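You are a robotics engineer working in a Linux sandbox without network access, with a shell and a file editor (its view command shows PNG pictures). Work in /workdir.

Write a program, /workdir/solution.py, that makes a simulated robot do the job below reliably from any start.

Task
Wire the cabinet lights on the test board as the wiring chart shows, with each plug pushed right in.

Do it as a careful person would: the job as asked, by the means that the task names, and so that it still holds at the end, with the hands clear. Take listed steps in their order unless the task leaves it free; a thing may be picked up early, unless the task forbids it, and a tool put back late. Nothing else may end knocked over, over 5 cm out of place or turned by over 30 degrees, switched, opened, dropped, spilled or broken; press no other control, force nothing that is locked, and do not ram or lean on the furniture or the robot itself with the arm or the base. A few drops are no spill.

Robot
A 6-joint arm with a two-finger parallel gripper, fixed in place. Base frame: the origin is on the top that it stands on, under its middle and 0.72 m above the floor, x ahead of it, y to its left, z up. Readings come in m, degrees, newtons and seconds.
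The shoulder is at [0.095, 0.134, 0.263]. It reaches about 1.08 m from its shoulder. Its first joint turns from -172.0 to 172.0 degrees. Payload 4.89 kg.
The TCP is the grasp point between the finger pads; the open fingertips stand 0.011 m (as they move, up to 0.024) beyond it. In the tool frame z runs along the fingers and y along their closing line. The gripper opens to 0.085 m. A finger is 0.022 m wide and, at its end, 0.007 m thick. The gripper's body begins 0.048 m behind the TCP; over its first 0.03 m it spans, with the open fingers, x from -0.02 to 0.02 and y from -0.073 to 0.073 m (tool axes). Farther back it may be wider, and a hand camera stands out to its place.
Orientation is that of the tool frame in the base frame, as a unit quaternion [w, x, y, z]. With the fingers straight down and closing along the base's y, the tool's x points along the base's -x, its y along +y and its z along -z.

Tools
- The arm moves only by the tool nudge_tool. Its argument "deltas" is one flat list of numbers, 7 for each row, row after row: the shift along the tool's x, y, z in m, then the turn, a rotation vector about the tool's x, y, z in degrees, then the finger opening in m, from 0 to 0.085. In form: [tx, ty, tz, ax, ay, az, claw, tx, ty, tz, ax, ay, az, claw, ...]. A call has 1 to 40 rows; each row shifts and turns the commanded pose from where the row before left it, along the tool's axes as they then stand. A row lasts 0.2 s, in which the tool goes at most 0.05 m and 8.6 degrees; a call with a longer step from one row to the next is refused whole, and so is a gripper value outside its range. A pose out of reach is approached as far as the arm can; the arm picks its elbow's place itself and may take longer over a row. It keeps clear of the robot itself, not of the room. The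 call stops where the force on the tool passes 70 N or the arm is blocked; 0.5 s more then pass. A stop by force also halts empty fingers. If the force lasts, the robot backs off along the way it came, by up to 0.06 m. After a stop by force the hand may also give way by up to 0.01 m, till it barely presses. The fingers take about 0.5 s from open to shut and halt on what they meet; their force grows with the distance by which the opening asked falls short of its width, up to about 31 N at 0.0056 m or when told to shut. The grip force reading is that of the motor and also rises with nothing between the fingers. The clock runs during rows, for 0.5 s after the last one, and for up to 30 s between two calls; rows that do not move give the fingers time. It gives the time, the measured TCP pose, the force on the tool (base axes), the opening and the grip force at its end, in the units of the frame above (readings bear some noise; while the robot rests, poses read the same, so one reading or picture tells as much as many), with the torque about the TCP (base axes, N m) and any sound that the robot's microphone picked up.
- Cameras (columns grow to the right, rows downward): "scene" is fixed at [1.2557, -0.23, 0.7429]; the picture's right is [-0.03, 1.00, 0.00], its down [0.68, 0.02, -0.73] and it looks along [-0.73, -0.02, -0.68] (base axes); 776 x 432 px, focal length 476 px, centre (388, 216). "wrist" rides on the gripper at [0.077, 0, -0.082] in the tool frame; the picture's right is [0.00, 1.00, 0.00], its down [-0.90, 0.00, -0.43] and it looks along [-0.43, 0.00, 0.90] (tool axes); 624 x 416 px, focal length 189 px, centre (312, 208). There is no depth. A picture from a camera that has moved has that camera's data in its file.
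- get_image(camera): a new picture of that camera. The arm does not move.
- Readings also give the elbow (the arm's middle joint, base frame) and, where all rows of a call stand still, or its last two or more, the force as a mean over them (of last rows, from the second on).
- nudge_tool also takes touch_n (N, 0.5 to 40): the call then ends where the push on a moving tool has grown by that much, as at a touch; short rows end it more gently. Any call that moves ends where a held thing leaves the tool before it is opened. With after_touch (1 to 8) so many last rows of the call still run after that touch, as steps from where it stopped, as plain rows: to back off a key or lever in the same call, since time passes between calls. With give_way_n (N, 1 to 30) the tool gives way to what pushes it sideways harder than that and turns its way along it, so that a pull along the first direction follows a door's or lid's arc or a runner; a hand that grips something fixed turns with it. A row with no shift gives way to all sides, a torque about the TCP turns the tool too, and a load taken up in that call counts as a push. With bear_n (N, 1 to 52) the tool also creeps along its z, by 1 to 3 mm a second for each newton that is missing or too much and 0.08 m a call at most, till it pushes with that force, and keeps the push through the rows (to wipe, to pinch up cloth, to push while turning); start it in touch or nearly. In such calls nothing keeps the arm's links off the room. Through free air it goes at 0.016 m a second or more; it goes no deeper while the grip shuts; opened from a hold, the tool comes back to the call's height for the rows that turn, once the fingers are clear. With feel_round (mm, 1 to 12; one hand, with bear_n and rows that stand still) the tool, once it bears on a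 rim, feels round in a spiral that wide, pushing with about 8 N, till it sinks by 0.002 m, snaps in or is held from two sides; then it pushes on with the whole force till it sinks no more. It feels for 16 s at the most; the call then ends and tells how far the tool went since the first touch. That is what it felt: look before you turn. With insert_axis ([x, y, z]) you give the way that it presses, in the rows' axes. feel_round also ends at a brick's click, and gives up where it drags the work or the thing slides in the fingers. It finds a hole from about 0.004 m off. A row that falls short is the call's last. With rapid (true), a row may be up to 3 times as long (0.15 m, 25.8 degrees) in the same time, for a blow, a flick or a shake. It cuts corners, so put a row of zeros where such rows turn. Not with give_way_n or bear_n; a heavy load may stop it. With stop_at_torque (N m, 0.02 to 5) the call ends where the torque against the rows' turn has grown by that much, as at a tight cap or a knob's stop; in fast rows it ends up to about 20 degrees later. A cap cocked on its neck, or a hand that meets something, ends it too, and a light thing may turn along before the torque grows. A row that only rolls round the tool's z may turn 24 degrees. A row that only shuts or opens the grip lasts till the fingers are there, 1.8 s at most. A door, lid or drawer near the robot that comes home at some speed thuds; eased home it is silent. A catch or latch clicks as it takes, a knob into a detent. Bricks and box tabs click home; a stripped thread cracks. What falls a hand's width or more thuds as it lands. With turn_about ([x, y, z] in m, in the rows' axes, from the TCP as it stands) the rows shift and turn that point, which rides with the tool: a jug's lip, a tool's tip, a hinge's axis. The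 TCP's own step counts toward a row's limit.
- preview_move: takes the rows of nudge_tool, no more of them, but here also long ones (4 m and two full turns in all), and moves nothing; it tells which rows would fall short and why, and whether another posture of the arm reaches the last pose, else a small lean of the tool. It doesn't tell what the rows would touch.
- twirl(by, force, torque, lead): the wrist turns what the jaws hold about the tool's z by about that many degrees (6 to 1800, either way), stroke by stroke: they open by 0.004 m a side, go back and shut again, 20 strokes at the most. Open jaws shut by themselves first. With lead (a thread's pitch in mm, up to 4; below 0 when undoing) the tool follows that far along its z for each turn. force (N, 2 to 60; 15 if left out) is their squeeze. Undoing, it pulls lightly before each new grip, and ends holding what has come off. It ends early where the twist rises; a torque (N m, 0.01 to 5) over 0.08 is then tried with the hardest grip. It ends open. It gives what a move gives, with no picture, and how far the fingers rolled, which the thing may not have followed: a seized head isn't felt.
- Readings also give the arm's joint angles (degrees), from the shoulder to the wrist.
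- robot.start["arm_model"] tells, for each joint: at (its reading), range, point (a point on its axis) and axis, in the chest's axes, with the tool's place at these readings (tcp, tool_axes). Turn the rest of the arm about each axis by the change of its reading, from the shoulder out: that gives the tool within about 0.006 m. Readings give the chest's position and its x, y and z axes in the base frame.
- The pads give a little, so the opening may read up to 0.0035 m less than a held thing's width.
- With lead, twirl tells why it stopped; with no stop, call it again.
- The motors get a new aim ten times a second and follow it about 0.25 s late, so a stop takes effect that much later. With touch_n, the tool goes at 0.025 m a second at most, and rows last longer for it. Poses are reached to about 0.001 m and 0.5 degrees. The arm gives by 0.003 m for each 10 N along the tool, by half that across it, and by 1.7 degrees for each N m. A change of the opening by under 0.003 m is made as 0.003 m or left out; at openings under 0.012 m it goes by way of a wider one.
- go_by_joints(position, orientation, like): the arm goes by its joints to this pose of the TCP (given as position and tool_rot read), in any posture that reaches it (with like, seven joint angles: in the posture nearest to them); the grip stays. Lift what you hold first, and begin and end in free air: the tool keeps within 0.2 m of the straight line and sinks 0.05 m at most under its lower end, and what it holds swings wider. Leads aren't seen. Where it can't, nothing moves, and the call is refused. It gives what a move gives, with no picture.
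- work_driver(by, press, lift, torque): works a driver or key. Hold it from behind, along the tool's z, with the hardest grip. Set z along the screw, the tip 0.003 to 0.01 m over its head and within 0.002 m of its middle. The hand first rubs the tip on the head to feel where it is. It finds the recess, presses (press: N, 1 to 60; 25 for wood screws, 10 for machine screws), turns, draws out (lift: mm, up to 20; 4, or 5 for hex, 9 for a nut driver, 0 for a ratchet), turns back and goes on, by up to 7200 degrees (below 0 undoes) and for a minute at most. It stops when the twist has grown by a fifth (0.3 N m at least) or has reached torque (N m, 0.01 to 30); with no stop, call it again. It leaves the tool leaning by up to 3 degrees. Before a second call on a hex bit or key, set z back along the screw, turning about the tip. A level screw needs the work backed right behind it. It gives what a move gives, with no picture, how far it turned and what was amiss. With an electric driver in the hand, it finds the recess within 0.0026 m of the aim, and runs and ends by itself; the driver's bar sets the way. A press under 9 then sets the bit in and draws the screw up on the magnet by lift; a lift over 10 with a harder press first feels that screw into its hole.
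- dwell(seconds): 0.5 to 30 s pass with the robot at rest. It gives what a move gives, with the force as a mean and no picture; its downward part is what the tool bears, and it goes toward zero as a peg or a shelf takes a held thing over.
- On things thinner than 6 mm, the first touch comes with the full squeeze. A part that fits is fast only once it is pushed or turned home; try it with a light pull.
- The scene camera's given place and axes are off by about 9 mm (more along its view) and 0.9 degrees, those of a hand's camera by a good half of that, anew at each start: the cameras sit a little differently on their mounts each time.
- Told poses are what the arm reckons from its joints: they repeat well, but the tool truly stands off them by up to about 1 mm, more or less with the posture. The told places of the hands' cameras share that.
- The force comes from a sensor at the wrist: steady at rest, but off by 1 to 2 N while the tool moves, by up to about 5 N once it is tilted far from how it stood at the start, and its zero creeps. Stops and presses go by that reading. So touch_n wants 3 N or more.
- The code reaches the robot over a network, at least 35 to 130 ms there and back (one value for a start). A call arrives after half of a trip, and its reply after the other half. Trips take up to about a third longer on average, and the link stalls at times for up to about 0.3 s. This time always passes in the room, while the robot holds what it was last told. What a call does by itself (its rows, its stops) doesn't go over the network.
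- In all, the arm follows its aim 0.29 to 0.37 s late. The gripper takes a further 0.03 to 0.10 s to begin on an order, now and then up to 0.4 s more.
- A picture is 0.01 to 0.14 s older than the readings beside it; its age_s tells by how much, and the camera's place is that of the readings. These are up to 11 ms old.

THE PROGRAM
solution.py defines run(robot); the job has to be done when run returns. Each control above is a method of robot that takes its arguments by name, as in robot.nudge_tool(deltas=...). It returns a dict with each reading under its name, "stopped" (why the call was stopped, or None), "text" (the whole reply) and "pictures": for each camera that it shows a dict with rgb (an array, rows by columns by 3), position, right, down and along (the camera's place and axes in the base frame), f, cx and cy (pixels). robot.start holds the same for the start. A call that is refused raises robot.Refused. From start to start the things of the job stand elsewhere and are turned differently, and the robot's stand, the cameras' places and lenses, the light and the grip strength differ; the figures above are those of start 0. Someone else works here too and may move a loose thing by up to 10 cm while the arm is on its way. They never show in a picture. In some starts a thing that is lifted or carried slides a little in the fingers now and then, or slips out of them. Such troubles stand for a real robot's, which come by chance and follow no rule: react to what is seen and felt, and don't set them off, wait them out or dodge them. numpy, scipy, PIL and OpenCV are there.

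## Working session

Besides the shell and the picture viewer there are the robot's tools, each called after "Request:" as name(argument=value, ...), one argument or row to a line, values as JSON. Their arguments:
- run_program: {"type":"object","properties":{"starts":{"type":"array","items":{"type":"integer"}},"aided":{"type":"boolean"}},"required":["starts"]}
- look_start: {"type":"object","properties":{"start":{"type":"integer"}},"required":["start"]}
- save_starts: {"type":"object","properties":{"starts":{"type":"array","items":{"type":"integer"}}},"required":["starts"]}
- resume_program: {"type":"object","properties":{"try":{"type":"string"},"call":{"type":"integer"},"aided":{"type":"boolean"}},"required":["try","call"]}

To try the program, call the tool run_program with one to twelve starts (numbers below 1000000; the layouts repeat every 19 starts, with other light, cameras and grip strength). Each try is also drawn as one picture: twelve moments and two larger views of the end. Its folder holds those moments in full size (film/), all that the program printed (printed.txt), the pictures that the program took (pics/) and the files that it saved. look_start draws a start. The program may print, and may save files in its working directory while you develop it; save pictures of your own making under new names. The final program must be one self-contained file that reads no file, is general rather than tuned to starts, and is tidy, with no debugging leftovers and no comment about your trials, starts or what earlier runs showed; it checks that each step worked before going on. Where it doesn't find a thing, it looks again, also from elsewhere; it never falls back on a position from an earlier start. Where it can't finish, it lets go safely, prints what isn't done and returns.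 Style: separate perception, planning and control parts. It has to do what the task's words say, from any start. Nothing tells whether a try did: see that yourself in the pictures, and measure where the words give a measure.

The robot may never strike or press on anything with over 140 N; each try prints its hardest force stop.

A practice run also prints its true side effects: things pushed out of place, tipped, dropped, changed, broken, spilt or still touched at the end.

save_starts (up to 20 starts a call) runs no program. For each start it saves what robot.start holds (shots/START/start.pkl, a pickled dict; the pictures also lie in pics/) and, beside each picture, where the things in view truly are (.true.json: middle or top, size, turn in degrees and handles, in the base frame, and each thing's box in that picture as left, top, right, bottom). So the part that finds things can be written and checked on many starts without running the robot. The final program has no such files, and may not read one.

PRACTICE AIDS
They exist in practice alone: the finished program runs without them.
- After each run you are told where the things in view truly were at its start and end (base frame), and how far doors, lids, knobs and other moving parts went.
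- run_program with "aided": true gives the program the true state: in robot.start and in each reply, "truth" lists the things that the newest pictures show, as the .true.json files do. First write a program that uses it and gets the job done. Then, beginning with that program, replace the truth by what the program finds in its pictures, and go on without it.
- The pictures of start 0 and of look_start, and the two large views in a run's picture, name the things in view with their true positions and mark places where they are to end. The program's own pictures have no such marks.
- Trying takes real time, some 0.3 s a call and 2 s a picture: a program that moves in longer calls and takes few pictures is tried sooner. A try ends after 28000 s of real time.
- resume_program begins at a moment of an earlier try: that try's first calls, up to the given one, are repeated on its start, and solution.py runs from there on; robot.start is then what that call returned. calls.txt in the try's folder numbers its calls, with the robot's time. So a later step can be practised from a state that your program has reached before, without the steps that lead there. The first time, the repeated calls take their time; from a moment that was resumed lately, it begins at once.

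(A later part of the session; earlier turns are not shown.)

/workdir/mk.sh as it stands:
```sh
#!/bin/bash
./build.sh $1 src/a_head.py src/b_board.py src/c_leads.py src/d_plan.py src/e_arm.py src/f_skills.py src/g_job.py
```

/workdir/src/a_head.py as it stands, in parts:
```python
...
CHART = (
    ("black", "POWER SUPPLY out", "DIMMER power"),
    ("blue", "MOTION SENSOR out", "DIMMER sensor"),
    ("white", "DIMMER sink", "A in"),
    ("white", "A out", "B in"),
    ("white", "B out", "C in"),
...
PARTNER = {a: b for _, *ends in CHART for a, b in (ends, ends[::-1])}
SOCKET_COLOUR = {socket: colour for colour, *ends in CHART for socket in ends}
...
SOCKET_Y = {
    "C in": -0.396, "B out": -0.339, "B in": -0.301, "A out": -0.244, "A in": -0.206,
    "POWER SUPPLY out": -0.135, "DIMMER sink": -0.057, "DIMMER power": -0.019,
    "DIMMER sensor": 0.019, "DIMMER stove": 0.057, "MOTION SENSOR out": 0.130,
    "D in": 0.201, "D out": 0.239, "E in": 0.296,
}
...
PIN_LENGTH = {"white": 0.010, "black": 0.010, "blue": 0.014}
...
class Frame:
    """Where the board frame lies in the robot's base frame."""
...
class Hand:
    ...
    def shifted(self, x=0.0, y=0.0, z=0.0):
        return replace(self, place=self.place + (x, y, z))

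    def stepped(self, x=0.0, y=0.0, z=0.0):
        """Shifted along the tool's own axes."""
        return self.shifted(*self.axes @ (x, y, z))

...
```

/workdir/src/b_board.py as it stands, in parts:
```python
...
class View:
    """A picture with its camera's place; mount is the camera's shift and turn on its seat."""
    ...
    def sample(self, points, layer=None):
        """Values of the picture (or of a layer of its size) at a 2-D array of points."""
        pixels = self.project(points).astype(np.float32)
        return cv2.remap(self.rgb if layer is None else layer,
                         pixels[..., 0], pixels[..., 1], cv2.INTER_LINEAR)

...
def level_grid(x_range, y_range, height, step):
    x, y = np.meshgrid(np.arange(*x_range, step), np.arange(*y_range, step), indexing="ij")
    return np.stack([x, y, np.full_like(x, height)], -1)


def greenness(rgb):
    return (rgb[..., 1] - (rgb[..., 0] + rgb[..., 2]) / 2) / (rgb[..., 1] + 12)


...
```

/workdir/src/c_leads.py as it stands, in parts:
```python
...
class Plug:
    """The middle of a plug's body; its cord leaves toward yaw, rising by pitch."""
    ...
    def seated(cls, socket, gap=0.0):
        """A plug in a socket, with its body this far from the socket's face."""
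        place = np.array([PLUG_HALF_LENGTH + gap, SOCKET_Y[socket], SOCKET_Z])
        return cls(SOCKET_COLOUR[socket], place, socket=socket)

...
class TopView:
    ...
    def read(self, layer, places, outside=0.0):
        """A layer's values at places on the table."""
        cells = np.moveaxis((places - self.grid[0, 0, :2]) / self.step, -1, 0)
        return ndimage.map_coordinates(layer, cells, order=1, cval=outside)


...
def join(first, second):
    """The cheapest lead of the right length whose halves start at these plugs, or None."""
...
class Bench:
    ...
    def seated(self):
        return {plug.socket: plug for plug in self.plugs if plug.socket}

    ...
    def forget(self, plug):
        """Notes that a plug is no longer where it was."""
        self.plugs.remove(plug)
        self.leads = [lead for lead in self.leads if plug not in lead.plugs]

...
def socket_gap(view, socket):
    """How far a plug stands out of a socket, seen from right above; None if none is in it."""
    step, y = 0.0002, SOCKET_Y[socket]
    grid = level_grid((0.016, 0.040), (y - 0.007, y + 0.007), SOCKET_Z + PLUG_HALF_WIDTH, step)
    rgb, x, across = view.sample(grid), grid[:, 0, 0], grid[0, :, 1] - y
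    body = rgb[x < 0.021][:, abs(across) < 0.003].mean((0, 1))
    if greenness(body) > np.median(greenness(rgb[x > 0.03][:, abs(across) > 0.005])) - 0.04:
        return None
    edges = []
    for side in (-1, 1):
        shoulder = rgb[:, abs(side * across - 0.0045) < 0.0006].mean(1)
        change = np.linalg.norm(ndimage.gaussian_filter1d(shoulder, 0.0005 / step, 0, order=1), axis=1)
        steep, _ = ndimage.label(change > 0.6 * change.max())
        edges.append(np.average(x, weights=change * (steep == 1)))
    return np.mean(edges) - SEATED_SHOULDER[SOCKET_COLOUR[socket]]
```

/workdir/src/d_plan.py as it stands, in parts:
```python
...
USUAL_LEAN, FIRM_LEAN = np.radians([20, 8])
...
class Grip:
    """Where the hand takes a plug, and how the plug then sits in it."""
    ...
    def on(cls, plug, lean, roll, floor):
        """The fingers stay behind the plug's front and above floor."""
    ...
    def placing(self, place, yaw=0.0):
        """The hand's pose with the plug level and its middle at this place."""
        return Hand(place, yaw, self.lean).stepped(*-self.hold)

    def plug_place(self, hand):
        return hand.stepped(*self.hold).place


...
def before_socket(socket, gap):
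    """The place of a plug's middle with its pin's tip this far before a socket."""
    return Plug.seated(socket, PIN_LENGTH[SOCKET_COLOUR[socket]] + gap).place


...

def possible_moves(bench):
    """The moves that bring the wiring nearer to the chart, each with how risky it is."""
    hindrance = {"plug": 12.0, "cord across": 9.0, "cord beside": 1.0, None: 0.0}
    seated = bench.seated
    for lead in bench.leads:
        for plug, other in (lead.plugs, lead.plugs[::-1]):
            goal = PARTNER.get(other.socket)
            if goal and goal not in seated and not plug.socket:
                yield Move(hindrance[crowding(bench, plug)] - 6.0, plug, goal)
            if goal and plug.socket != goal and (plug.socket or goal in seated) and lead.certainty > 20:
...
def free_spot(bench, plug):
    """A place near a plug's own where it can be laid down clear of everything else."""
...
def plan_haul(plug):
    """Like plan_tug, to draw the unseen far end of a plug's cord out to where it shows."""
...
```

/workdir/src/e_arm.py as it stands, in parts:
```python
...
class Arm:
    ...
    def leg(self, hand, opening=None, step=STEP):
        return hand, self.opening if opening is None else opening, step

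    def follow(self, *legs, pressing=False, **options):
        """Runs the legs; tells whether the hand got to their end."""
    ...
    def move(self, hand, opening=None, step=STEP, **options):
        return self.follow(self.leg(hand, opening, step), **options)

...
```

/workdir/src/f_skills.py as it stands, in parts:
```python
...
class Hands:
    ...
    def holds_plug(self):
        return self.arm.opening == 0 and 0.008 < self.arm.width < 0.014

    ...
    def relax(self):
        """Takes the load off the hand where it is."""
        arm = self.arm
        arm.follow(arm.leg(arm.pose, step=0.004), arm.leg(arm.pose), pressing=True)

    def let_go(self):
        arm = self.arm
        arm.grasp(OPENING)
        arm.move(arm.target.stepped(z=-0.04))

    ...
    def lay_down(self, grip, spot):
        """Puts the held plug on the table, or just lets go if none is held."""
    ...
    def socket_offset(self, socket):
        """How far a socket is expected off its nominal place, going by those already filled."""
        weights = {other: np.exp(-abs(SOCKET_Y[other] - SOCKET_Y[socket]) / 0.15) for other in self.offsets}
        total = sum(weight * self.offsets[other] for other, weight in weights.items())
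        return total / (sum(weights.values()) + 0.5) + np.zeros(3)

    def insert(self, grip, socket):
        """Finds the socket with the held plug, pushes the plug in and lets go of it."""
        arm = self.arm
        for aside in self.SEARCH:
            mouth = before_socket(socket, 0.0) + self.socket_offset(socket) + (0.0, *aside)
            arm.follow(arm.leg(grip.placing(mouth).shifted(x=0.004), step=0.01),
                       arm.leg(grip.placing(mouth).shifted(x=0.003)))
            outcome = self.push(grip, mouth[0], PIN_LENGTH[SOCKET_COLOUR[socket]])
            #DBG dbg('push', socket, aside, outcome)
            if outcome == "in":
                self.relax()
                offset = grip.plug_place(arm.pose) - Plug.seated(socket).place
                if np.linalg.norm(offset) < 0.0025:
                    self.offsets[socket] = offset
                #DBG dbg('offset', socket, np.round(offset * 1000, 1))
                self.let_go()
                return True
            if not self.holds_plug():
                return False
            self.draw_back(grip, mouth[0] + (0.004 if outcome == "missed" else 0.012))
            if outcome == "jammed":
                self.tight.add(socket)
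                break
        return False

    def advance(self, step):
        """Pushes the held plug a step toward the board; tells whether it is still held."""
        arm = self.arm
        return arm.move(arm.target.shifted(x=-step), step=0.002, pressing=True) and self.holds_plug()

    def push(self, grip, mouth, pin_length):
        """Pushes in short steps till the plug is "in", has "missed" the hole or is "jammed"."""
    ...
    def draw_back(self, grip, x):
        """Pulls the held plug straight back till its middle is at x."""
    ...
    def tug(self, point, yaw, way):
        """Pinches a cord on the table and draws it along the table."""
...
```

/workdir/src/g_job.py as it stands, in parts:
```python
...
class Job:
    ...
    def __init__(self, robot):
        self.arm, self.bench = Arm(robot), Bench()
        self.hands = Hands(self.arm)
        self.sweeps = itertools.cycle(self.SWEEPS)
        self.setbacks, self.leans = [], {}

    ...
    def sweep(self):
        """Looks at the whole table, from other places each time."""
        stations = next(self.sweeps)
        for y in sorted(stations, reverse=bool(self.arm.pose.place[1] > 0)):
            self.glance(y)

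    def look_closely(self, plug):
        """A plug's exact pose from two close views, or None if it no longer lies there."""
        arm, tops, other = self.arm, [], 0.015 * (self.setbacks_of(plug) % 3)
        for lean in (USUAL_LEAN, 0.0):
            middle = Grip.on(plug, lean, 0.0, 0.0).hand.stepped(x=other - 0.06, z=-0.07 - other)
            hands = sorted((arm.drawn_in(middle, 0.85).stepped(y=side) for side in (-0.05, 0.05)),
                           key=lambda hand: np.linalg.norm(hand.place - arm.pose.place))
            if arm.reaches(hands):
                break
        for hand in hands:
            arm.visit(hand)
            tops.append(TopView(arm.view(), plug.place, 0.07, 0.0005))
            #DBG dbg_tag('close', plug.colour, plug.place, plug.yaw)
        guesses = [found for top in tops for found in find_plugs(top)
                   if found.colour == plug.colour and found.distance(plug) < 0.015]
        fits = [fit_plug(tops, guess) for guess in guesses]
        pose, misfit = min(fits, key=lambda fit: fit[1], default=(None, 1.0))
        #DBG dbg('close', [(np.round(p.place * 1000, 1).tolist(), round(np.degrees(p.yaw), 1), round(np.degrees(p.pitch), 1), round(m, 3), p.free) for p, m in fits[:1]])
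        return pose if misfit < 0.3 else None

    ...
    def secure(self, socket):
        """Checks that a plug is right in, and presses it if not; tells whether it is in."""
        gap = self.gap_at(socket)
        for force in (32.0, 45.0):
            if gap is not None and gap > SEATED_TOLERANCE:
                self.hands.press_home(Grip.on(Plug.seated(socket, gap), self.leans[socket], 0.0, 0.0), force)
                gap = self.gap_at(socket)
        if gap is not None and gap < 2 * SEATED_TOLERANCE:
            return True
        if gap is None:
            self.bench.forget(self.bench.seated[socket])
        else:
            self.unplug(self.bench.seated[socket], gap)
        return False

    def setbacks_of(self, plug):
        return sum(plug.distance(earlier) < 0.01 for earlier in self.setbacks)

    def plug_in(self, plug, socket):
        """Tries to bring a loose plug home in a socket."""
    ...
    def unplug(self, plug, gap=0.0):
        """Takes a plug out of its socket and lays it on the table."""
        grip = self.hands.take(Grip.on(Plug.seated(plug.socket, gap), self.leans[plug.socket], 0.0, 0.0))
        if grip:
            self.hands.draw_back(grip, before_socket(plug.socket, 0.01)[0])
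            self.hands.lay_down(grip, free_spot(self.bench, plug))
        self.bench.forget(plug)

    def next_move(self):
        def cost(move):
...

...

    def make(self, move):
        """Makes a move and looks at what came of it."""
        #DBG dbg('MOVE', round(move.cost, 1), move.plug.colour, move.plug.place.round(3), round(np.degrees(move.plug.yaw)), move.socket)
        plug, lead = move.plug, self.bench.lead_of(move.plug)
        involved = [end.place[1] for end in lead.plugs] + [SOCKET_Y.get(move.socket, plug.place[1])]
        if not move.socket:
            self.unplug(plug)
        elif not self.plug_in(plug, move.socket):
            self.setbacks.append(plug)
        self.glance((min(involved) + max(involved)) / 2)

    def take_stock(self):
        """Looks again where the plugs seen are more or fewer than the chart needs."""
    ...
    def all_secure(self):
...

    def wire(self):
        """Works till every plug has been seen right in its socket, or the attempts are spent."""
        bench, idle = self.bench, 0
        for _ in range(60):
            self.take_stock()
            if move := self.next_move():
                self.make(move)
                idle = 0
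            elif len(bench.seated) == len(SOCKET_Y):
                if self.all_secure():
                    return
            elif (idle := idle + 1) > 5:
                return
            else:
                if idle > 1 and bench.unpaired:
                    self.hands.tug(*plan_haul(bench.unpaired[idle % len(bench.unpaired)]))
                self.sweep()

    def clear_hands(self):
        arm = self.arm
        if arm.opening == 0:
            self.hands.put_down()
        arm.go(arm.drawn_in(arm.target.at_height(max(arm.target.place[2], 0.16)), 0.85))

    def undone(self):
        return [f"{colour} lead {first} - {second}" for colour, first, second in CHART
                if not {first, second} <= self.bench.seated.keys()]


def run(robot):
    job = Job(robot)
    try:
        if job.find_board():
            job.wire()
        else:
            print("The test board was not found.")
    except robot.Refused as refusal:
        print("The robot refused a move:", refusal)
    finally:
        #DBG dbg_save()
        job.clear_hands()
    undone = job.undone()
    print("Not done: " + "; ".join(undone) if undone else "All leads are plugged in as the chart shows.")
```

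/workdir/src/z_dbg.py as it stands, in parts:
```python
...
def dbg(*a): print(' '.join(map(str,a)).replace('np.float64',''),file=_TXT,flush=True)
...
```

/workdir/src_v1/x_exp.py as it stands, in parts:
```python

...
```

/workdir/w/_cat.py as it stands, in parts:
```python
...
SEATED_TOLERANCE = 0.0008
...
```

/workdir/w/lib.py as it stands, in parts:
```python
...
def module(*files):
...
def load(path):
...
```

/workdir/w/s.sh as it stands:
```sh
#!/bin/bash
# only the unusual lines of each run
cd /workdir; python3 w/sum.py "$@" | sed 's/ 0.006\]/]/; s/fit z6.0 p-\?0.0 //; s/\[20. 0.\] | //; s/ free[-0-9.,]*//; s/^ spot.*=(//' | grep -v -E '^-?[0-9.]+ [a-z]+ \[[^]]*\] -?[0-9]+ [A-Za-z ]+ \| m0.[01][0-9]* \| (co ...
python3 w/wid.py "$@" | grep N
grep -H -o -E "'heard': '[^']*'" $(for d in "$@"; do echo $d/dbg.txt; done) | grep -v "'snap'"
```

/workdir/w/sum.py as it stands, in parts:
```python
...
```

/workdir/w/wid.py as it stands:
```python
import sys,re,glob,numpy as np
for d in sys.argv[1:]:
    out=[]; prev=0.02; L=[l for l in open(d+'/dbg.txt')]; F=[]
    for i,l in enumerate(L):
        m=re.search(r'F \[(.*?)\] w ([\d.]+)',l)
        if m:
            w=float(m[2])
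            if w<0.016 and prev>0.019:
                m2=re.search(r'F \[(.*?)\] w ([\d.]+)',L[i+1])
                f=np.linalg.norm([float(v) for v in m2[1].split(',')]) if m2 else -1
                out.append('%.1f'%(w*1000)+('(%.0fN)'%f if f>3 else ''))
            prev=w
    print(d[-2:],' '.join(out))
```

Request:
run_program(
  starts=[82,58,65,66,68,69],
)

```text
start 82: the program ran to its end; ended at 543 s after 410 calls; force stops 0; side effects: none; picture: runs/017_start82/film.png
truly, at the start (base frame, m): white lead middle [0.36, 0.129, 0.002]; white plug middle [0.276, 0.084, 0.006], turned 100.0 degrees; white plug middle [0.266, 0.143, 0.006], turned 100.0 degrees; white lead middle [0.442, 0.326, 0.003]; white plug middle [0.349, 0.312, 0.006], turned 79.0 degrees; white plug middle [0.359, 0.371, 0.006], turned 80.0 degrees; white lead middle [0.37, 0.323, 0.002]; white plug middle [0.275, 0.315, 0.006], turned 76.0 degrees; white plug middle [0.29, 0.374, 0.006], turned 76.0 degrees; black lead middle [0.321, 0.472, 0.002]; black plug middle [0.232, 0.439, 0.006], turned 92.0 degrees; black plug middle [0.23, 0.499, 0.006], turned 92.0 degrees; blue lead middle [0.347, 0.625, 0.002]; blue plug middle [0.262, 0.578, 0.006], turned 101.0 degrees; blue plug middle [0.25, 0.636, 0.006], turned 101.0 degrees; white lead middle [0.395, 0.772, 0.002]
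truly, at the end (base frame, m): white lead middle [0.292, 0.168, 0.014]; white plug middle [0.203, 0.139, 0.027], turned 90.0 degrees; white plug middle [0.203, 0.196, 0.026], turned 90.0 degrees; white lead middle [0.292, 0.26, 0.015]; white plug middle [0.203, 0.234, 0.027], turned 90.0 degrees; white plug middle [0.203, 0.291, 0.027], turned 90.0 degrees; white lead middle [0.288, 0.397, 0.015]; white plug middle [0.203, 0.329, 0.026], turned 90.0 degrees; white plug middle [0.203, 0.477, 0.026], turned 88.0 degrees; black lead middle [0.29, 0.458, 0.013]; black plug middle [0.203, 0.4, 0.026], turned 90.0 degrees; black plug middle [0.203, 0.516, 0.026], turned 90.0 degrees; blue lead middle [0.291, 0.609, 0.013]; blue plug middle [0.201, 0.554, 0.026], turned 90.0 degrees; blue plug middle [0.201, 0.665, 0.026], turned 90.0 degrees; white lead middle [0.288, 0.663, 0.016]
All leads are plugged in as the chart shows.

start 58: the program ran to its end; ended at 587 s after 427 calls; force stops 0; side effects: none; picture: runs/017_start58/film.png
truly, at the start (base frame, m): white lead middle [0.444, 0.191, 0.002]; white plug middle [0.351, 0.173, 0.006], turned 82.0 degrees; white plug middle [0.359, 0.232, 0.006], turned 82.0 degrees; white lead middle [0.348, 0.265, 0.002]; white plug middle [0.257, 0.291, 0.006], turned 56.0 degrees; white plug middle [0.29, 0.341, 0.006], turned 56.0 degrees; white lead middle [0.339, 0.418, 0.002]; white plug middle [0.247, 0.394, 0.006], turned 86.0 degrees; white plug middle [0.251, 0.454, 0.006], turned 86.0 degrees; black lead middle [0.347, 0.586, 0.002]; black plug middle [0.271, 0.529, 0.006], turned 109.0 degrees; black plug middle [0.252, 0.586, 0.006], turned 109.0 degrees; blue lead middle [0.392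, 0.64, 0.004]; blue plug middle [0.296, 0.648, 0.006], turned 65.0 degrees; blue plug middle [0.318, 0.704, 0.006], turned 67.0 degrees; white lead middle [0.398, 0.791, 0.002]
truly, at the end (base frame, m): white lead middle [0.29, 0.211, 0.014]; white plug middle [0.201, 0.189, 0.026], turned 90.0 degrees; white plug middle [0.201, 0.246, 0.026], turned 90.0 degrees; white lead middle [0.291, 0.309, 0.014]; white plug middle [0.201, 0.284, 0.026], turned 90.0 degrees; white plug middle [0.201, 0.341, 0.026], turned 88.0 degrees; white lead middle [0.284, 0.453, 0.014]; white plug middle [0.201, 0.379, 0.027], turned 90.0 degrees; white plug middle [0.201, 0.528, 0.027], turned 89.0 degrees; black lead middle [0.288, 0.508, 0.014]; black plug middle [0.201, 0.45, 0.027], turned 90.0 degrees; black plug middle [0.201, 0.566, 0.026], turned 90.0 degrees; blue lead middle [0.289, 0.66, 0.013]; blue plug middle [0.199, 0.604, 0.026], turned 90.0 degrees; blue plug middle [0.198, 0.715, 0.026], turned 90.0 degrees; white lead middle [0.286, 0.714, 0.015]
All leads are plugged in as the chart shows.

start 65: the program ran to its end; ended at 588 s after 417 calls; force stops 0; side effects: none; picture: runs/017_start65/film.png
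truly, at the start (base frame, m): white lead middle [0.459, 0.245, 0.002]; white plug middle [0.392, 0.177, 0.006], turned 117.0 degrees; white plug middle [0.365, 0.23, 0.006], turned 117.0 degrees; white lead middle [0.415, 0.35, 0.002]; white plug middle [0.349, 0.282, 0.006], turned 118.0 degrees; white plug middle [0.321, 0.335, 0.006], turned 118.0 degrees; white lead middle [0.445, 0.415, 0.004]; white plug middle [0.352, 0.432, 0.006], turned 59.0 degrees; white plug middle [0.38, 0.486, 0.006], turned 61.0 degrees; black lead middle [0.421, 0.559, 0.002]; black plug middle [0.327, 0.542, 0.006], turned 82.0 degrees; black plug middle [0.336, 0.602, 0.006], turned 82.0 degrees; blue lead middle [0.424, 0.655, 0.002]; blue plug middle [0.327, 0.656, 0.006], turned 72.0 degrees; blue plug middle [0.346, 0.713, 0.006], turned 72.0 degrees; white lead middle [0.498, 0.694, 0.003]
truly, at the end (base frame, m): white lead middle [0.342, 0.218, 0.014]; white plug middle [0.253, 0.189, 0.027], turned 90.0 degrees; white plug middle [0.253, 0.246, 0.027], turned 90.0 degrees; white lead middle [0.342, 0.313, 0.014]; white plug middle [0.253, 0.284, 0.027], turned 90.0 degrees; white plug middle [0.253, 0.341, 0.026], turned 90.0 degrees; white lead middle [0.337, 0.453, 0.013]; white plug middle [0.253, 0.379, 0.026], turned 90.0 degrees; white plug middle [0.253, 0.528, 0.026], turned 90.0 degrees; black lead middle [0.34, 0.507, 0.014]; black plug middle [0.253, 0.45, 0.026], turned 90.0 degrees; black plug middle [0.253, 0.566, 0.027], turned 90.0 degrees; blue lead middle [0.341, 0.66, 0.013]; blue plug middle [0.251, 0.604, 0.026], turned 90.0 degrees; blue plug middle [0.251, 0.715, 0.027], turned 90.0 degrees; white lead middle [0.338, 0.716, 0.016]
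All leads are plugged in as the chart shows.

start 66: the program ran to its end; ended at 555 s after 392 calls; force stops 0; side effects: none; picture: runs/017_start66/film.png
truly, at the start (base frame, m): white lead middle [0.343, 0.188, 0.002]; white plug middle [0.269, 0.128, 0.006], turned 111.0 degrees; white plug middle [0.248, 0.184, 0.006], turned 111.0 degrees; white lead middle [0.35, 0.299, 0.002]; white plug middle [0.255, 0.307, 0.006], turned 67.0 degrees; white plug middle [0.279, 0.362, 0.006], turned 67.0 degrees; white lead middle [0.398, 0.433, 0.002]; white plug middle [0.303, 0.421, 0.006], turned 79.0 degrees; white plug middle [0.315, 0.48, 0.006], turned 79.0 degrees; black lead middle [0.368, 0.552, 0.002]; black plug middle [0.28, 0.516, 0.006], turned 93.0 degrees; black plug middle [0.277, 0.576, 0.006], turned 93.0 degrees; blue lead middle [0.407, 0.65, 0.002]; blue plug middle [0.31, 0.638, 0.006], turned 79.0 degrees; blue plug middle [0.322, 0.697, 0.006], turned 79.0 degrees; white lead middle [0.35, 0.754, 0.002]
truly, at the end (base frame, m): white lead middle [0.292, 0.218, 0.014]; white lead middle [0.292, 0.312, 0.014]; white lead middle [0.287, 0.453, 0.013]; white plug middle [0.203, 0.528, 0.027], turned 90.0 degrees; black lead middle [0.271, 0.529, 0.045]; black plug middle [0.203, 0.45, 0.026], turned 91.0 degrees; black plug middle [0.203, 0.566, 0.026], turned 90.0 degrees; blue lead middle [0.291, 0.659, 0.013]; blue plug middle [0.201, 0.604, 0.026], turned 90.0 degrees; blue plug middle [0.201, 0.715, 0.026], turned 90.0 degrees; white lead middle [0.288, 0.714, 0.015]; white plug middle [0.203, 0.642, 0.026], turned 90.0 degrees; white plug middle [0.203, 0.786, 0.026], turned 90.0 degrees; white lead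 middle [0.292, 0.852, 0.014]; white plug middle [0.203, 0.824, 0.026], turned 90.0 degrees; white plug middle [0.203, 0.881, 0.026], turned 90.0 degrees
All leads are plugged in as the chart shows.

start 68: the simulator could not run this start; take another

start 69: the program ran to its end; ended at 592 s after 427 calls; force stops 0; side effects: none; picture: runs/017_start69/film.png
truly, at the start (base frame, m): white lead middle [0.285, 0.23, 0.002]; white plug middle [0.199, 0.191, 0.006], turned 96.0 degrees; white plug middle [0.193, 0.25, 0.006], turned 96.0 degrees; white lead middle [0.374, 0.374, 0.002]; white plug middle [0.304, 0.309, 0.006], turned 114.0 degrees; white plug middle [0.279, 0.364, 0.006], turned 114.0 degrees; white lead middle [0.343, 0.472, 0.003]; white plug middle [0.264, 0.42, 0.006], turned 107.0 degrees; white plug middle [0.248, 0.477, 0.007], turned 103.0 degrees; black lead middle [0.33, 0.521, 0.003]; black plug middle [0.234, 0.537, 0.006], turned 65.0 degrees; black plug middle [0.266, 0.588, 0.006], turned 62.0 degrees; blue lead middle [0.284, 0.652, 0.002]; blue plug middle [0.193, 0.616, 0.006], turned 94.0 degrees; blue plug middle [0.19, 0.677, 0.006], turned 93.0 degrees; white lead middle [0.366, 0.7, 0.003]
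truly, at the end (base frame, m): white lead middle [0.242, 0.217, 0.014]; white plug middle [0.153, 0.189, 0.026], turned 90.0 degrees; white plug middle [0.153, 0.246, 0.027], turned 90.0 degrees; white lead middle [0.242, 0.312, 0.014]; white plug middle [0.153, 0.284, 0.026], turned 90.0 degrees; white plug middle [0.153, 0.341, 0.027], turned 90.0 degrees; white lead middle [0.237, 0.453, 0.013]; white plug middle [0.153, 0.379, 0.026], turned 90.0 degrees; white plug middle [0.153, 0.528, 0.026], turned 90.0 degrees; black lead middle [0.241, 0.508, 0.014]; black plug middle [0.153, 0.45, 0.027], turned 90.0 degrees; black plug middle [0.153, 0.566, 0.026], turned 90.0 degrees; blue lead middle [0.241, 0.661, 0.013]; blue plug middle [0.151, 0.604, 0.026], turned 90.0 degrees; blue plug middle [0.151, 0.715, 0.026], turned 90.0 degrees; white lead middle [0.238, 0.714, 0.015]
All leads are plugged in as the chart shows.
```

```bash
cd /workdir; w/s.sh runs/017_start{82,58,65,66,69}
```

```text
== runs/017_start82
 B6 B12
3.6 white [ 0.092 -0.163] -52 B in | fit z8.0 p13.1 m0.037 | cord across True [8. 0.] | in [2.3 1. 0.6] g-0.31
3.0 white [ 0.118 -0.144] -45 A out | m0.06 | cord across False [8. 0.] STOP
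3.0 white [ 0.125 -0.178] -52 A out | m0.062 | cord across False [8. 0.] STOP
-6.0 white [ 0.147 -0.21] -67 A out | m0.061 | in [1.3 0.9 0.8] g-0.25 g-0.01 g-0.26 g-0.16 g0.13 g-0.46 g-0.11 g-0.55 g-0.28 g0.06 g-0.41 g0.04 g-0.24 g-0.4 g-0.36
== runs/017_start58
 B6 B11
1.9 blue [0.11 0.062] -22 DIMMER sensor | m0.044 | jammed
3.0 white [ 0.137 -0.291] -15 B out | m0.03 | cord across False [8. 0.] STOP
-5.0 black [ 0.084 -0.057] 15 POWER SUPPLY out | m0.111 | cord beside False [8. 0.] | in [-0.5 0.6 0.3] g-0.18 g-0.1 g-0.1 g-0.09 g-0.04 g0.2 g0.01 g0.46 g-0.15 g0.21 g0.0 g0.15 g-0.11 g-0.01 g-0.01
== runs/017_start65
0 B7 B11
3.0 white [0.129 0.085] 45 DIMMER stove | m0.068 | cord across False [8. 0.] STOP
3.0 white [0.157 0.105] 52 DIMMER stove | fit z8.1 p-6.3 m0.061 | cord across True [8. 0.] | in [-1.4 0.5 1.5] g0.01 g-0.15 g-0.78 g-0.1 g1.03 g0.03 g0.04 g0.15 g0.55 g-0.15 g0.11 g-0.19 g-0.3 g-0.05 g-0.01 g-0.04
== runs/017_start66
 B6 B11
3.0 white [ 0.116 -0.098] -45 DIMMER sink | m0.034 | cord across False [8. 0.] STOP
-6.0 white [ 0.141 -0.127] -60 DIMMER sink | m0.022 | in [1.1 0.2 0.7] g-0.1 g-0.1 g0.15 g-0.07 g-0.05 g-0.06 g-0.22 g-0.25 g-0.06 g0.29 g-0.4 g-0.15 g0.05 g0.2 g-0.09
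== runs/017_start69
 B6 B11
3.0 white [0.128 0.082] 60 DIMMER stove | m0.043 | cord across False [8. 0.] STOP
1.0 black [ 0.088 -0.056] -45 POWER SUPPLY out | m0.075 | cord across False [8. 0.] STOP
3.0 white [0.139 0.083] 75 DIMMER stove | m0.039 | cord across False [8. 0.] STOP
3.0 white [0.149 0.121] 75 DIMMER stove | fit z9.0 p-4.5 m0.039 | cord across True [8. 0.] | in [-0.5 0.4 0.1] g-0.25 g-0.25 g-0.18 g0.05 g0.02 g0.05 g0.19 g0.11 g0.1 g0.45 g0.13 g0.06 g-0.01 g0.3 g0.1
65 12.0 12.0 12.0 12.0 12.0 12.5 12.0 12.0 12.0 12.0 12.0 12.0 12.0 12.7 12.0(7N)
```

```bash
cd /workdir; grep -n "jammed" -B13 -A12 runs/017_start58/dbg.txt | cut -c1-190; echo; grep -n "^gap" runs/017_start65/dbg.txt | tr '\n' ';'; grep -n "w 0.0127" -B3 -A12 runs/017_start65/dbg.txt | tail -20| cut -c1-190
```

```text
88-  mv t104.0 [121.1, 57.1, 28.3] ylr -24.2 20.3 0.1 off [0.6, 0.4, 0.5] F [-0.5, -0.1, 0.2] w 0.0207  
89-  mv t105.1 [121.0, 57.1, 28.3] ylr -24.2 20.3 0.1 off [0.3, 0.2, 0.3] F [-0.6, 0.0, 0.6] w 0.012  
90-  mv t111.4 [46.8, 18.8, 48.0] ylr 0.0 20.0 0.2 off [0.0, -0.4, -0.5] F [-0.2, -0.3, 0.5] w 0.012  
91-  mv t112.5 [42.2, 19.4, 49.1] ylr 0.0 20.0 0.2 off [0.4, 0.2, 0.6] F [-0.2, -0.2, -0.3] w 0.012  
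92-  mv t114.2 [35.5, 20.0, 49.2] ylr 0.0 19.7 0.0 off [1.6, 0.7, 0.4] F [4.7, -0.4, -1.4] w 0.012  
93-  mv t115.3 [34.2, 19.8, 49.2] ylr -0.0 19.5 -0.1 off [3.8, 0.5, 0.4] F [9.2, -1.0, -1.9] w 0.012  
94-  mv t116.4 [31.8, 19.7, 49.5] ylr -0.1 19.3 0.0 off [4.9, 0.4, 0.7] F [12.1, 0.4, -2.6] w 0.012  
95-  mv t117.5 [30.8, 19.8, 49.5] ylr -0.1 18.9 0.1 off [7.4, 0.5, 0.7] F [19.1, -0.1, -1.6] w 0.012  
96-  mv t118.6 [29.8, 19.5, 49.7] ylr -0.2 18.6 0.1 off [9.9, 0.2, 0.9] F [26.0, 0.3, -2.5] w 0.012  
97-  mv t119.7 [29.7, 19.5, 49.8] ylr -0.2 18.4 0.1 off [13.3, 0.2, 1.0] F [36.0, 0.5, -4.8] w 0.012  
98-  mv t120.8 [29.4, 19.5, 49.9] ylr -0.3 17.9 0.1 off [16.5, 0.2, 1.1] F [43.1, 0.2, -6.0] w 0.012  
99-  mv t121.9 [28.9, 19.7, 50.0] ylr -0.3 17.2 0.1 off [19.5, 0.4, 1.2] F [50.1, -0.8, -7.1] w 0.012  
100-  mv t122.8 [27.6, 19.6, 50.1] ylr -0.3 17.1 0.1 off [19.6, 0.3, 1.3] F [52.0, -1.1, -7.2] w 0.012  
101:push DIMMER sensor [0. 0.] jammed
102-  mv t125.2 [40.3, 19.3, 49.2] ylr -0.0 20.0 -0.1 off [0.7, 0.0, 0.4] F [-0.4, 0.0, -0.7] w 0.012  
103-  mv t126.4 [51.2, 19.4, 48.8] ylr -0.0 20.0 -0.1 off [0.3, 0.2, 0.0] F [-0.6, -0.4, -0.4] w 0.012  
104-  mv t131.9 [121.5, 62.2, 49.7] ylr -0.0 20.0 -0.1 off [0.2, -0.2, 0.4] F [-0.4, -0.6, 0.1] w 0.012  
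105-  mv t133.6 [122.0, 62.2, 28.1] ylr 0.1 20.3 -0.1 off [0.6, -0.1, 1.1] F [-0.7, -1.4, 3.6] w 0.012  
106-  mv t134.7 [122.0, 62.1, 27.2] ylr 0.1 20.3 -0.1 off [0.4, -0.2, -0.2] F [-0.2, -0.2, 0.4] w 0.0207  
107-  mv t135.6 [135.3, 62.3, 65.3] ylr 0.0 20.1 0.0 off [-0.1, -0.0, 0.3] F [-0.4, -0.4, -0.7] w 0.0207  
108-  mv t137.3 [171.8, 68.5, 183.2] ylr -0.1 0.1 -0.1 off [-0.2, 0.3, 0.2] F [-0.2, -0.2, -0.5] w 0.0207  
109-  pic 18 wrist
110-bench 14 bla (80,-57)-(63,-0) 6/74 | blu (112,61)-(126,124) 20/60 | whi B in-A out 3/77 | whi (112,307)-(118,368) 13/67 | whi (159,-413)-(139,-293) 20/60 | whi (57,-191)-(61,-132) 4/76 |
111-MOVE 2.0 blue [0.126 0.124 0.006] -22 MOTION SENSOR out
112-  mv t140.9 [190.7, 42.2, 72.8] ylr -22.7 19.9 0.1 off [-0.1, -0.4, -0.3] F [-0.5, 0.2, 0.2] w 0.0207  
113-  pic 19 wrist

49:gap B out 0.17;78:gap C in 0.1;106:gap A out -0.35;134:gap B in -0.0;162:gap D out -0.7;192:gap E in -0.5;219:gap DIMMER sink -0.54;247:gap A in 0.2;274:gap POWER SUPPLY out -0.11;302:gap DIMMER power 0.3;333:gap DIMMER sensor 0.03;363:gap MOTION SENSOR out 0.5;391:gap D in -0.24;438:gap DIMMER stove 0.01;445:gap E in -0.15;448:gap D out -0.78;451:gap D in -0.1;454:gap MOTION SENSOR out 1.03;468:gap MOTION SENSOR out 0.03;471:gap DIMMER stove 0.04;474:gap DIMMER sensor 0.15;477:gap DIMMER power 0.55;480:gap DIMMER sink -0.15;483:gap POWER SUPPLY out 0.11;486:gap A in -0.19;489:gap A out -0.3;492:gap B in -0.05;495:gap B out -0.01;498:gap C in -0.04;419-crowd cord across True [8. 0.]
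420-  mv t516.8 [166.2, 117.9, 45.3] ylr 50.9 14.3 -0.1 off [-0.2, 0.1, -0.2] F [-0.3, -0.5, -0.5] w 0.0208  
421-  mv t518.5 [163.7, 114.8, 29.9] ylr 50.9 14.3 -0.1 off [-0.2, 0.1, -0.1] F [-0.4, -0.3, -0.9] w 0.0208  
422:  mv t519.7 [163.7, 114.8, 30.1] ylr 50.9 14.3 -0.1 off [-0.1, 0.0, 0.2] F [-0.4, -0.3, -0.8] w 0.0127  
423:  mv t528.2 [38.7, 57.6, 49.3] ylr 0.3 8.1 0.0 off [0.5, -0.1, -0.1] F [-0.1, -0.0, -0.7] w 0.0127  
424:  mv t529.3 [33.3, 57.4, 49.1] ylr 0.3 8.1 0.0 off [0.1, -0.3, -0.3] F [0.3, 0.2, -0.8] w 0.0127  
425-  mv t531.2 [26.4, 57.4, 49.9] ylr 0.3 7.9 0.0 off [1.1, -0.2, 0.6] F [3.9, -0.8, -0.4] w 0.0125  
426-  mv t532.4 [25.1, 57.5, 50.1] ylr 0.1 7.5 -0.1 off [3.3, -0.1, 0.8] F [8.0, -0.9, -1.0] w 0.0125  
427-  mv t533.5 [23.1, 57.2, 50.3] ylr 0.0 7.1 0.0 off [4.8, -0.4, 1.0] F [13.2, 0.3, -2.4] w 0.0125  
428-  mv t534.7 [22.2, 57.3, 50.5] ylr 0.0 6.7 -0.1 off [7.4, -0.3, 1.2] F [19.6, -1.7, -2.9] w 0.0125  
429-  mv t535.8 [18.1, 57.5, 50.5] ylr 0.1 6.9 0.0 off [6.8, -0.1, 1.2] F [17.5, -1.0, -0.9] w 0.0125  {'heard': 'snap'}
430-  mv t537.0 [18.1, 57.5, 50.5] ylr 0.1 6.8 0.0 off [9.3, -0.1, 1.2] F [24.5, -0.7, -2.0] w 0.0125  
431-push DIMMER stove [0. 0.] in
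432-  mv t538.5 [18.0, 57.5, 50.5] ylr 0.1 6.7 0.0 off [-0.1, -0.0, 0.0] F [0.6, 0.6, -3.5] w 0.0125  
433-offset DIMMER stove [-1.4  0.5  1.5]
434-  mv t539.7 [18.1, 57.6, 50.8] ylr 0.1 6.7 0.0 off [-0.0, 0.1, 0.3] F [0.3, 0.3, -1.1] w 0.0213  
435-  mv t540.7 [22.5, 57.4, 91.0] ylr 0.1 6.7 0.1 off [-0.3, -0.1, 0.8] F [-0.2, 0.3, -1.0] w 0.0213  
436-  mv t541.8 [65.4, 56.6, 87.8] ylr -0.1 8.0 -0.0 off [0.6, -0.4, -0.3] F [-0.3, -0.1, -0.4] w 0.0213  
```

```bash
cd /workdir; sed -n '343,363p;455,468p' runs/017_start65/dbg.txt | cut -c1-170; cat w/peak.py | head -30; python3 w/peak.py runs/017_start58
```

```text
crowd None False [20.  0.]
  mv t422.2 [120.1, 120.0, 42.9] ylr -27.0 19.8 0.2 off [-0.3, -0.0, 0.0] F [0.9, 0.0, -0.8] w 0.0208  
  mv t423.8 [115.7, 122.4, 27.6] ylr -27.1 19.8 0.2 off [0.1, -0.1, -0.2] F [0.5, 0.4, -1.0] w 0.0208  
  mv t424.9 [115.9, 122.6, 28.0] ylr -27.1 20.1 -0.3 off [0.3, 0.1, 0.3] F [0.3, 0.5, -0.2] w 0.012  
  mv t430.8 [46.6, 130.7, 48.5] ylr 0.0 20.0 -0.1 off [-0.0, 0.0, -0.0] F [0.3, -0.2, -0.4] w 0.012  
  mv t431.9 [42.1, 130.5, 48.6] ylr 0.0 20.0 -0.1 off [0.5, -0.2, 0.1] F [0.9, -0.1, -0.7] w 0.012  
  mv t433.7 [35.2, 130.8, 48.1] ylr 0.1 19.7 -0.2 off [1.4, 0.2, -0.5] F [4.5, -0.6, -3.1] w 0.012  
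  mv t434.8 [31.9, 130.8, 48.2] ylr 0.1 19.5 -0.2 off [1.6, 0.2, -0.4] F [6.6, 0.1, -4.4] w 0.012  
  mv t436.0 [30.4, 130.9, 48.4] ylr -0.1 19.2 -0.1 off [3.6, 0.3, -0.2] F [9.9, 0.2, -4.6] w 0.012  
  mv t437.1 [29.3, 130.6, 48.7] ylr -0.1 18.8 -0.0 off [6.0, -0.0, 0.1] F [15.5, 1.1, -6.1] w 0.012  
  mv t438.3 [28.2, 130.8, 48.7] ylr -0.2 18.5 -0.0 off [8.4, 0.2, 0.1] F [21.0, 0.8, -5.6] w 0.012  
  mv t439.4 [24.4, 130.8, 48.9] ylr -0.2 18.6 -0.0 off [8.1, 0.2, 0.3] F [19.4, 0.8, -5.0] w 0.012  {'heard': 'snap'}
  mv t440.6 [24.2, 130.8, 49.0] ylr -0.1 18.6 -0.0 off [10.4, 0.2, 0.4] F [27.4, 1.2, -6.0] w 0.012  
push MOTION SENSOR out [0. 0.] in
  mv t442.1 [24.2, 130.9, 48.9] ylr -0.1 18.6 -0.1 off [-0.0, 0.1, -0.1] F [-0.4, -1.6, -2.8] w 0.012  
offset MOTION SENSOR out [0.4 0.9 0.6]
  mv t443.3 [24.5, 131.6, 49.3] ylr 0.0 18.6 -0.1 off [0.3, 0.8, 0.3] F [0.5, 0.1, -0.8] w 0.0208  
  mv t444.2 [37.4, 131.2, 87.2] ylr 0.0 18.6 -0.1 off [0.4, 0.4, 0.3] F [0.3, -0.1, -1.3] w 0.0208  
  mv t445.4 [44.2, 129.9, 76.8] ylr 0.0 20.1 0.0 off [-0.1, -0.1, 0.2] F [0.1, 0.5, -0.5] w 0.0208  
  pic 54 wrist
gap MOTION SENSOR out 0.5
  mv t557.3 [30.1, 130.3, 63.2] ylr -0.0 20.1 -0.2 off [-0.5, 0.3, 0.4] F [0.2, 0.0, -0.8] w 0.0213  
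  mv t558.9 [25.2, 130.2, 47.8] ylr -0.1 19.8 0.1 off [0.1, 0.2, -0.0] F [0.5, -0.3, -0.8] w 0.0213  
  mv t560.0 [25.2, 130.2, 47.9] ylr -0.1 19.8 0.1 off [0.1, 0.1, 0.1] F [0.8, -0.1, -0.7] w 0.012  
  mv t561.2 [25.1, 130.2, 48.1] ylr -0.1 19.5 0.1 off [3.0, 0.1, 0.3] F [7.1, -0.7, -0.8] w 0.012  
  mv t562.3 [24.9, 130.3, 48.3] ylr -0.1 19.1 0.2 off [5.8, 0.2, 0.5] F [16.2, 1.3, -0.7] w 0.012  
  mv t563.5 [24.9, 130.7, 48.6] ylr -0.3 18.8 0.4 off [8.8, 0.6, 0.8] F [21.3, 3.3, -0.6] w 0.012  
  mv t564.6 [24.8, 130.7, 48.8] ylr -0.2 18.5 0.4 off [11.7, 0.6, 1.0] F [28.0, 3.0, -0.6] w 0.012  
  mv t565.8 [24.5, 130.7, 48.9] ylr -0.4 18.1 0.5 off [14.4, 0.6, 1.1] F [36.0, 4.6, -0.9] w 0.012  
  mv t567.5 [24.6, 130.7, 48.8] ylr -0.4 18.2 0.4 off [0.1, 0.0, -0.1] F [0.2, 0.1, -0.6] w 0.012  
  mv t568.7 [24.6, 130.6, 48.7] ylr -0.4 18.2 0.4 off [0.1, -0.1, -0.2] F [0.4, -0.5, -0.8] w 0.0208  
  mv t569.6 [37.2, 129.6, 86.8] ylr -0.4 18.2 0.4 off [0.3, -0.7, -0.1] F [-0.1, -0.2, -1.3] w 0.0208  
  mv t570.8 [44.1, 130.2, 76.2] ylr 0.1 20.1 0.1 off [-0.2, 0.2, -0.4] F [-0.2, -0.2, -0.2] w 0.0208  
  pic 71 wrist
gap MOTION SENSOR out 0.03
import sys,re,ast,numpy as np
for d in sys.argv[1:]:
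    out=[]; buf=[]
    for l in open(d+'/dbg.txt'):
        if l.startswith('  mv'):
            m=re.match(r'  mv t(\S+) (\[.*?\]) ylr (\S+) (\S+) (\S+) off (\[.*?\]) F (\[.*?\]) w (\S+)(.*)',l)
            buf.append((ast.literal_eval(m[2]),float(m[4]),ast.literal_eval(m[6]),ast.literal_eval(m[7]),'snap' in l))
        elif l.startswith('push'):
            k=len(buf)
            while k>0 and buf[k-1][2][0]>0.9: k-=1
            seq=buf[k:] or buf[-1:]
            n=next((i for i,s in enumerate(seq) if s[4]),len(seq)-1)
            out.append('%.0f/%.0f%s%s'%(max(s[3][0] for s in seq[:n+1]),seq[-1][3][0],'' if l.split()[-1] in('in','home') else l.split()[-1][0].upper(),'~' if max(abs(s[3][2]) for s in seq)>12 else '')); buf=[]
    print(d[5:],' '.join(out))
017_start58 16/22 10/19 52/52J 16/25 20/27 14/20 21/31 14/24 21/26 18/23 14/26 15/25 9/18 14/24 14/18
```

```bash
cd /workdir; python3 - <<'E'
def sub(path, old, new):
    s=open(path).read()
    assert s.count(old)==1,(path,old,s.count(old))
    open(path,'w').write(s.replace(old,new))
sub('src/c_leads.py','''    if greenness(body) > np.median(greenness(rgb[x > 0.03][:, abs(across) > 0.005])) - 0.04:
''','''    if greenness(body) > np.percentile(greenness(rgb[x > 0.03][:, abs(across) > 0.005]), 70) - 0.05:
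''')
s=open('src/f_skills.py').read()
a=s.index('    def insert(self'); b=s.index('    def advance(self')
s=s[:a]+'''    def insert(self, grip, socket):
        """Finds the socket with the held plug and pushes the plug in.

        Tells whether the plug was left there; if not, it is still held, clear of the socket."""
        arm = self.arm
        for aside in self.SEARCH:
            mouth = before_socket(socket, 0.0) + self.socket_offset(socket) + (0.0, *aside)
            arm.follow(arm.leg(grip.placing(mouth).shifted(x=0.004), step=0.01),
                       arm.leg(grip.placing(mouth).shifted(x=0.003)))
            outcome = self.push(grip, mouth[0], PIN_LENGTH[SOCKET_COLOUR[socket]])
            #DBG dbg('push', socket, aside, outcome)
            if outcome != "in" and self.holds_plug():
                self.draw_back(grip, mouth[0] + (0.004 if outcome == "missed" else 0.012))
            if outcome == "in" or not self.holds_plug():
                self.relax()
                offset = grip.plug_place(arm.pose) - Plug.seated(socket).place
                if outcome == "in" and np.linalg.norm(offset) < 0.0025:
                    self.offsets[socket] = offset
                #DBG dbg('offset', socket, np.round(offset * 1000, 1))
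                self.let_go()
                return True
            if outcome == "jammed":
                self.tight.add(socket)
                break
        return False

'''+s[b:]
open('src/f_skills.py','w').write(s)

sub('src/g_job.py','''        arm, tops, other = self.arm, [], 0.015 * (self.setbacks_of(plug) % 3)
        for lean in (USUAL_LEAN, 0.0):
            middle = Grip.on(plug, lean, 0.0, 0.0).hand.stepped(x=other - 0.06, z=-0.07 - other)
''','''        arm, tops, change = self.arm, [], 0.015 * (self.setbacks_of(plug) % 3)
        facing_board = replace(plug, yaw=np.arctan(np.tan(plug.yaw)))
        for lean in (USUAL_LEAN, 0.0):
            middle = Grip.on(facing_board, lean, 0.0, 0.0).hand.stepped(x=change - 0.06, z=-0.07 - change)
''')
s=open('src/g_job.py').read()
a=s.index('    def wire(self)'); b=s.index('    def clear_hands')
s=s[:a]+'''    def search(self, attempt):
        """Looks all over again and, if that has not helped, first draws out a cord's unseen end."""
        unpaired = self.bench.unpaired
        if attempt > 1 and unpaired and len(self.bench.seated) < len(SOCKET_Y):
            self.hands.tug(*plan_haul(unpaired[attempt % len(unpaired)]))
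        self.sweep()

    def wire(self):
        """Works till every lead has been seen right in its sockets, or the attempts are spent."""
        searches = 0
        for _ in range(60):
            self.take_stock()
            if move := self.next_move():
                self.make(move)
                searches = 0
            elif not missing_links(self.bench):
                if self.all_secure():
                    return
            elif searches < 5:
                searches += 1
                self.search(searches)
            else:
                return

'''+s[b:]
a=s.index('    def undone(self)'); b=s.index('def run(robot)')
s=s[:a].rstrip()+'\n\n\n'+s[b:]
s=s.replace('''    undone = job.undone()
''','''    undone = [f"{colour} lead {first} - {second}" for colour, first, second in missing_links(job.bench)]
''')
open('src/g_job.py','w').write(s)
sub('src/d_plan.py','''def possible_moves(bench):
''','''def missing_links(bench):
    """The rows of the chart for which no lead is seen between the two sockets."""
    wired = [{plug.socket for plug in lead.plugs} for lead in bench.leads]
    return [row for row in CHART if set(row[1:]) not in wired]


def possible_moves(bench):
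''')
E
cat > w/t13.py <<'E'
from lib import *
S=module('a_head.py','b_board.py','c_leads.py','d_plan.py')
for d in sorted(glob.glob('runs/01[567]_*')):
    try: L=load(d+'/log.pkl')
    except Exception: continue
    out=[]
    for e in L:
        if e['tag'] and e['tag'][0]=='seat':
            view=S.View(e['pic'],S.Frame(*e['frame']),e['mount']); y=S.SOCKET_Y[e['tag'][1]]
            grid = S.level_grid((0.016, 0.040), (y - 0.007, y + 0.007), 0.032, 0.0002)
            rgb, x, across = view.sample(grid), grid[:, 0, 0], grid[0, :, 1] - y
            body = rgb[x < 0.021][:, abs(across) < 0.003].mean((0, 1))
            g=S.greenness(rgb[x > 0.03][:, abs(across) > 0.005])
            out.append((np.percentile(g,70)-S.greenness(body),np.median(g)-S.greenness(body),S.SOCKET_COLOUR[e['tag'][1]][:3]))
    out.sort(); last=[l for l in open(d+'/dbg.txt') if l.startswith('bench')][-1]
    import re
    print(d[-2:],' '.join('%.3f/%.3f%s'%o for o in out[:3]),'| certainty',min(int(v) for v in re.findall(r'/(\d+)',last)),'UNP' if 'UNP' in last else '', sum(S.PARTNER.get(a)==b for a,b in re.findall(r'(?:bla|blu|whi) ([A-Za-z ]+)-([A-Za-z ]+) -?\d',last)))
E
python3 w/t13.py
```

```text
51 0.133/0.129whi 0.133/0.128whi 0.137/0.133whi | certainty 70  7
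54 0.141/0.136whi 0.141/0.138whi 0.141/0.138whi | certainty 62  7
57 0.126/0.122whi 0.127/0.124whi 0.128/0.125whi | certainty 60  7
64 0.137/0.135whi 0.138/0.136whi 0.141/0.137whi | certainty 71  7
59 0.141/0.139whi 0.141/0.137whi 0.142/0.139whi | certainty 69  7
60 0.137/0.132whi 0.140/0.136whi 0.142/0.138whi | certainty 69  7
61 0.136/0.130whi 0.139/0.132whi 0.140/0.137whi | certainty 69  7
62 0.137/0.133whi 0.139/0.135whi 0.140/0.137whi | certainty 71  7
63 0.008/0.005whi 0.136/0.131whi 0.136/0.132whi | certainty 18  7
74 0.140/0.138whi 0.141/0.137whi 0.141/0.138whi | certainty 15  7
58 0.144/0.137whi 0.144/0.140whi 0.144/0.140whi | certainty 71  7
65 0.137/0.134whi 0.139/0.137whi 0.140/0.137whi | certainty 69  7
66 0.139/0.134whi 0.141/0.137whi 0.141/0.139whi | certainty 44  7
69 0.135/0.131whi 0.137/0.132whi 0.139/0.135whi | certainty 70  7
82 0.136/0.132whi 0.136/0.134whi 0.138/0.131whi | certainty 56  7
```

```bash
cd /workdir; python3 - <<'E'
def sub(path, old, new):
    s=open(path).read()
    assert s.count(old)==1,(path,old,s.count(old))
    open(path,'w').write(s.replace(old,new))
sub('src/g_job.py','self.setbacks, self.leans = [], {}','self.setbacks, self.leans, self.home = [], {}, {}')
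sub('src/g_job.py','''        if gap is not None and gap < 2 * SEATED_TOLERANCE:
            return True
        if gap is None:
            self.bench.forget(self.bench.seated[socket])
        else:
            self.unplug(self.bench.seated[socket], gap)
        return False
''','''        plug = self.bench.seated[socket]
        self.home[socket] = gap is not None and gap < 2 * SEATED_TOLERANCE
        if gap is None or gap > PIN_LENGTH[plug.colour] / 2:
            self.bench.forget(plug)
        if gap is not None and not self.home[socket]:
            self.unplug(plug, gap)
        return self.home[socket]
''')
sub('src/g_job.py','''        """Takes a plug out of its socket and lays it on the table."""
''','''        """Tries to take a plug out of its socket and lay it on the table."""
''')
sub('src/g_job.py','''            self.hands.lay_down(grip, free_spot(self.bench, plug))
        self.bench.forget(plug)
''','''            self.hands.lay_down(grip, free_spot(self.bench, plug))
            self.bench.forget(plug)
        return bool(grip)
''')
sub('src/g_job.py','''        if not move.socket:
            self.unplug(plug)
        elif not self.plug_in(plug, move.socket):
            self.setbacks.append(plug)
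''','''        if not (self.plug_in(plug, move.socket) if move.socket else self.unplug(plug)):
            self.setbacks.append(plug)
''')
sub('src/g_job.py','''0.16)), 0.85))
''','''0.16)), 0.85))

    def undone(self):
        missing = missing_links(self.bench)
        return [f"{row[0]} lead {row[1]} - {row[2]}" for row in CHART
                if row in missing or not all(map(self.home.get, row[1:]))]
''')
sub('src/g_job.py','''    undone = [f"{colour} lead {first} - {second}" for colour, first, second in missing_links(job.bench)]
''','''    undone = job.undone()
''')
sub('src/c_leads.py','        self.plugs.remove(plug)\n','        self.plugs = [other for other in self.plugs if other is not plug]\n')
E
./mk.sh dbg; cat src/x_exp.py; head -12 runs/017_start66/calls.txt | cut -c1-150
```

```text
def run(robot):
    robot.start.setdefault("arm_model", {"point":[[0.06,0,0]],"tcp":[0.5,0.134,0],"axis":[[0,0,1],[0,1,0]]})
    arm=Arm(robot); arm.frame=Frame(0.18812+0.002,0.58512,-0.00058); arm.opening=OPENING
    arm.mount=np.array([-0.00038194,-0.00520686,0.001334,-0.00501674,0.01025944,-0.00141411])
    hands=Hands(arm)
    def look(sockets,geoms=(0,20)):
        for s in sockets:
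            for lean in geoms:
                h=Hand((0.002,SOCKET_Y[s],0.152 if lean==0 else 0.175),0,np.radians(lean)).stepped(x=-0.077,z=0.082)
                arm.go(h); arm.picture(); dbg_tag('seat',s,lean)
    arm.go(Hand((0.08,-0.3,0.1)))
    look(['B out','B in','POWER SUPPLY out','DIMMER sink','DIMMER power','DIMMER sensor','MOTION SENSOR out','E in'])
    for s,out in (('MOTION SENSOR out',0.0015),('DIMMER sensor',0.003),('DIMMER power',0.0015),('POWER SUPPLY out',0.003),('A out',0.001)):
        dbg('PULL',s)
        grip=Grip.on(Plug.seated(s),np.radians(20),0,0)
        hands.take(grip)
        x0=arm.pose.place[0]
        if s=='A out':
            for k in range(5): arm.move(arm.target.shifted(x=-0.0034),step=0.002,pressing=True)
            arm.follow(arm.leg(arm.pose,step=0.004),arm.leg(arm.pose),pressing=True)
            x0=arm.pose.place[0]
        for k in range(14):
            arm.move(arm.target.shifted(x=0.0012),pressing=True)
            if arm.pose.place[0]-x0>out: break
        arm.follow(arm.leg(arm.pose,step=0.004),arm.leg(arm.pose),pressing=True)
        dbg('OUT',s,arm.pose.place[0]-x0)
        hands.let_go()
        look([s])
    dbg_save()
1 0.9 s nudge_tool
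2 6.7 s nudge_tool
3 6.8 s get_image
4 13.5 s nudge_tool
5 13.6 s get_image
6 16.8 s nudge_tool
7 16.9 s get_image
8 19.0 s nudge_tool
9 19.1 s get_image
10 21.3 s nudge_tool
11 21.4 s get_image
12 24.9 s nudge_tool
```

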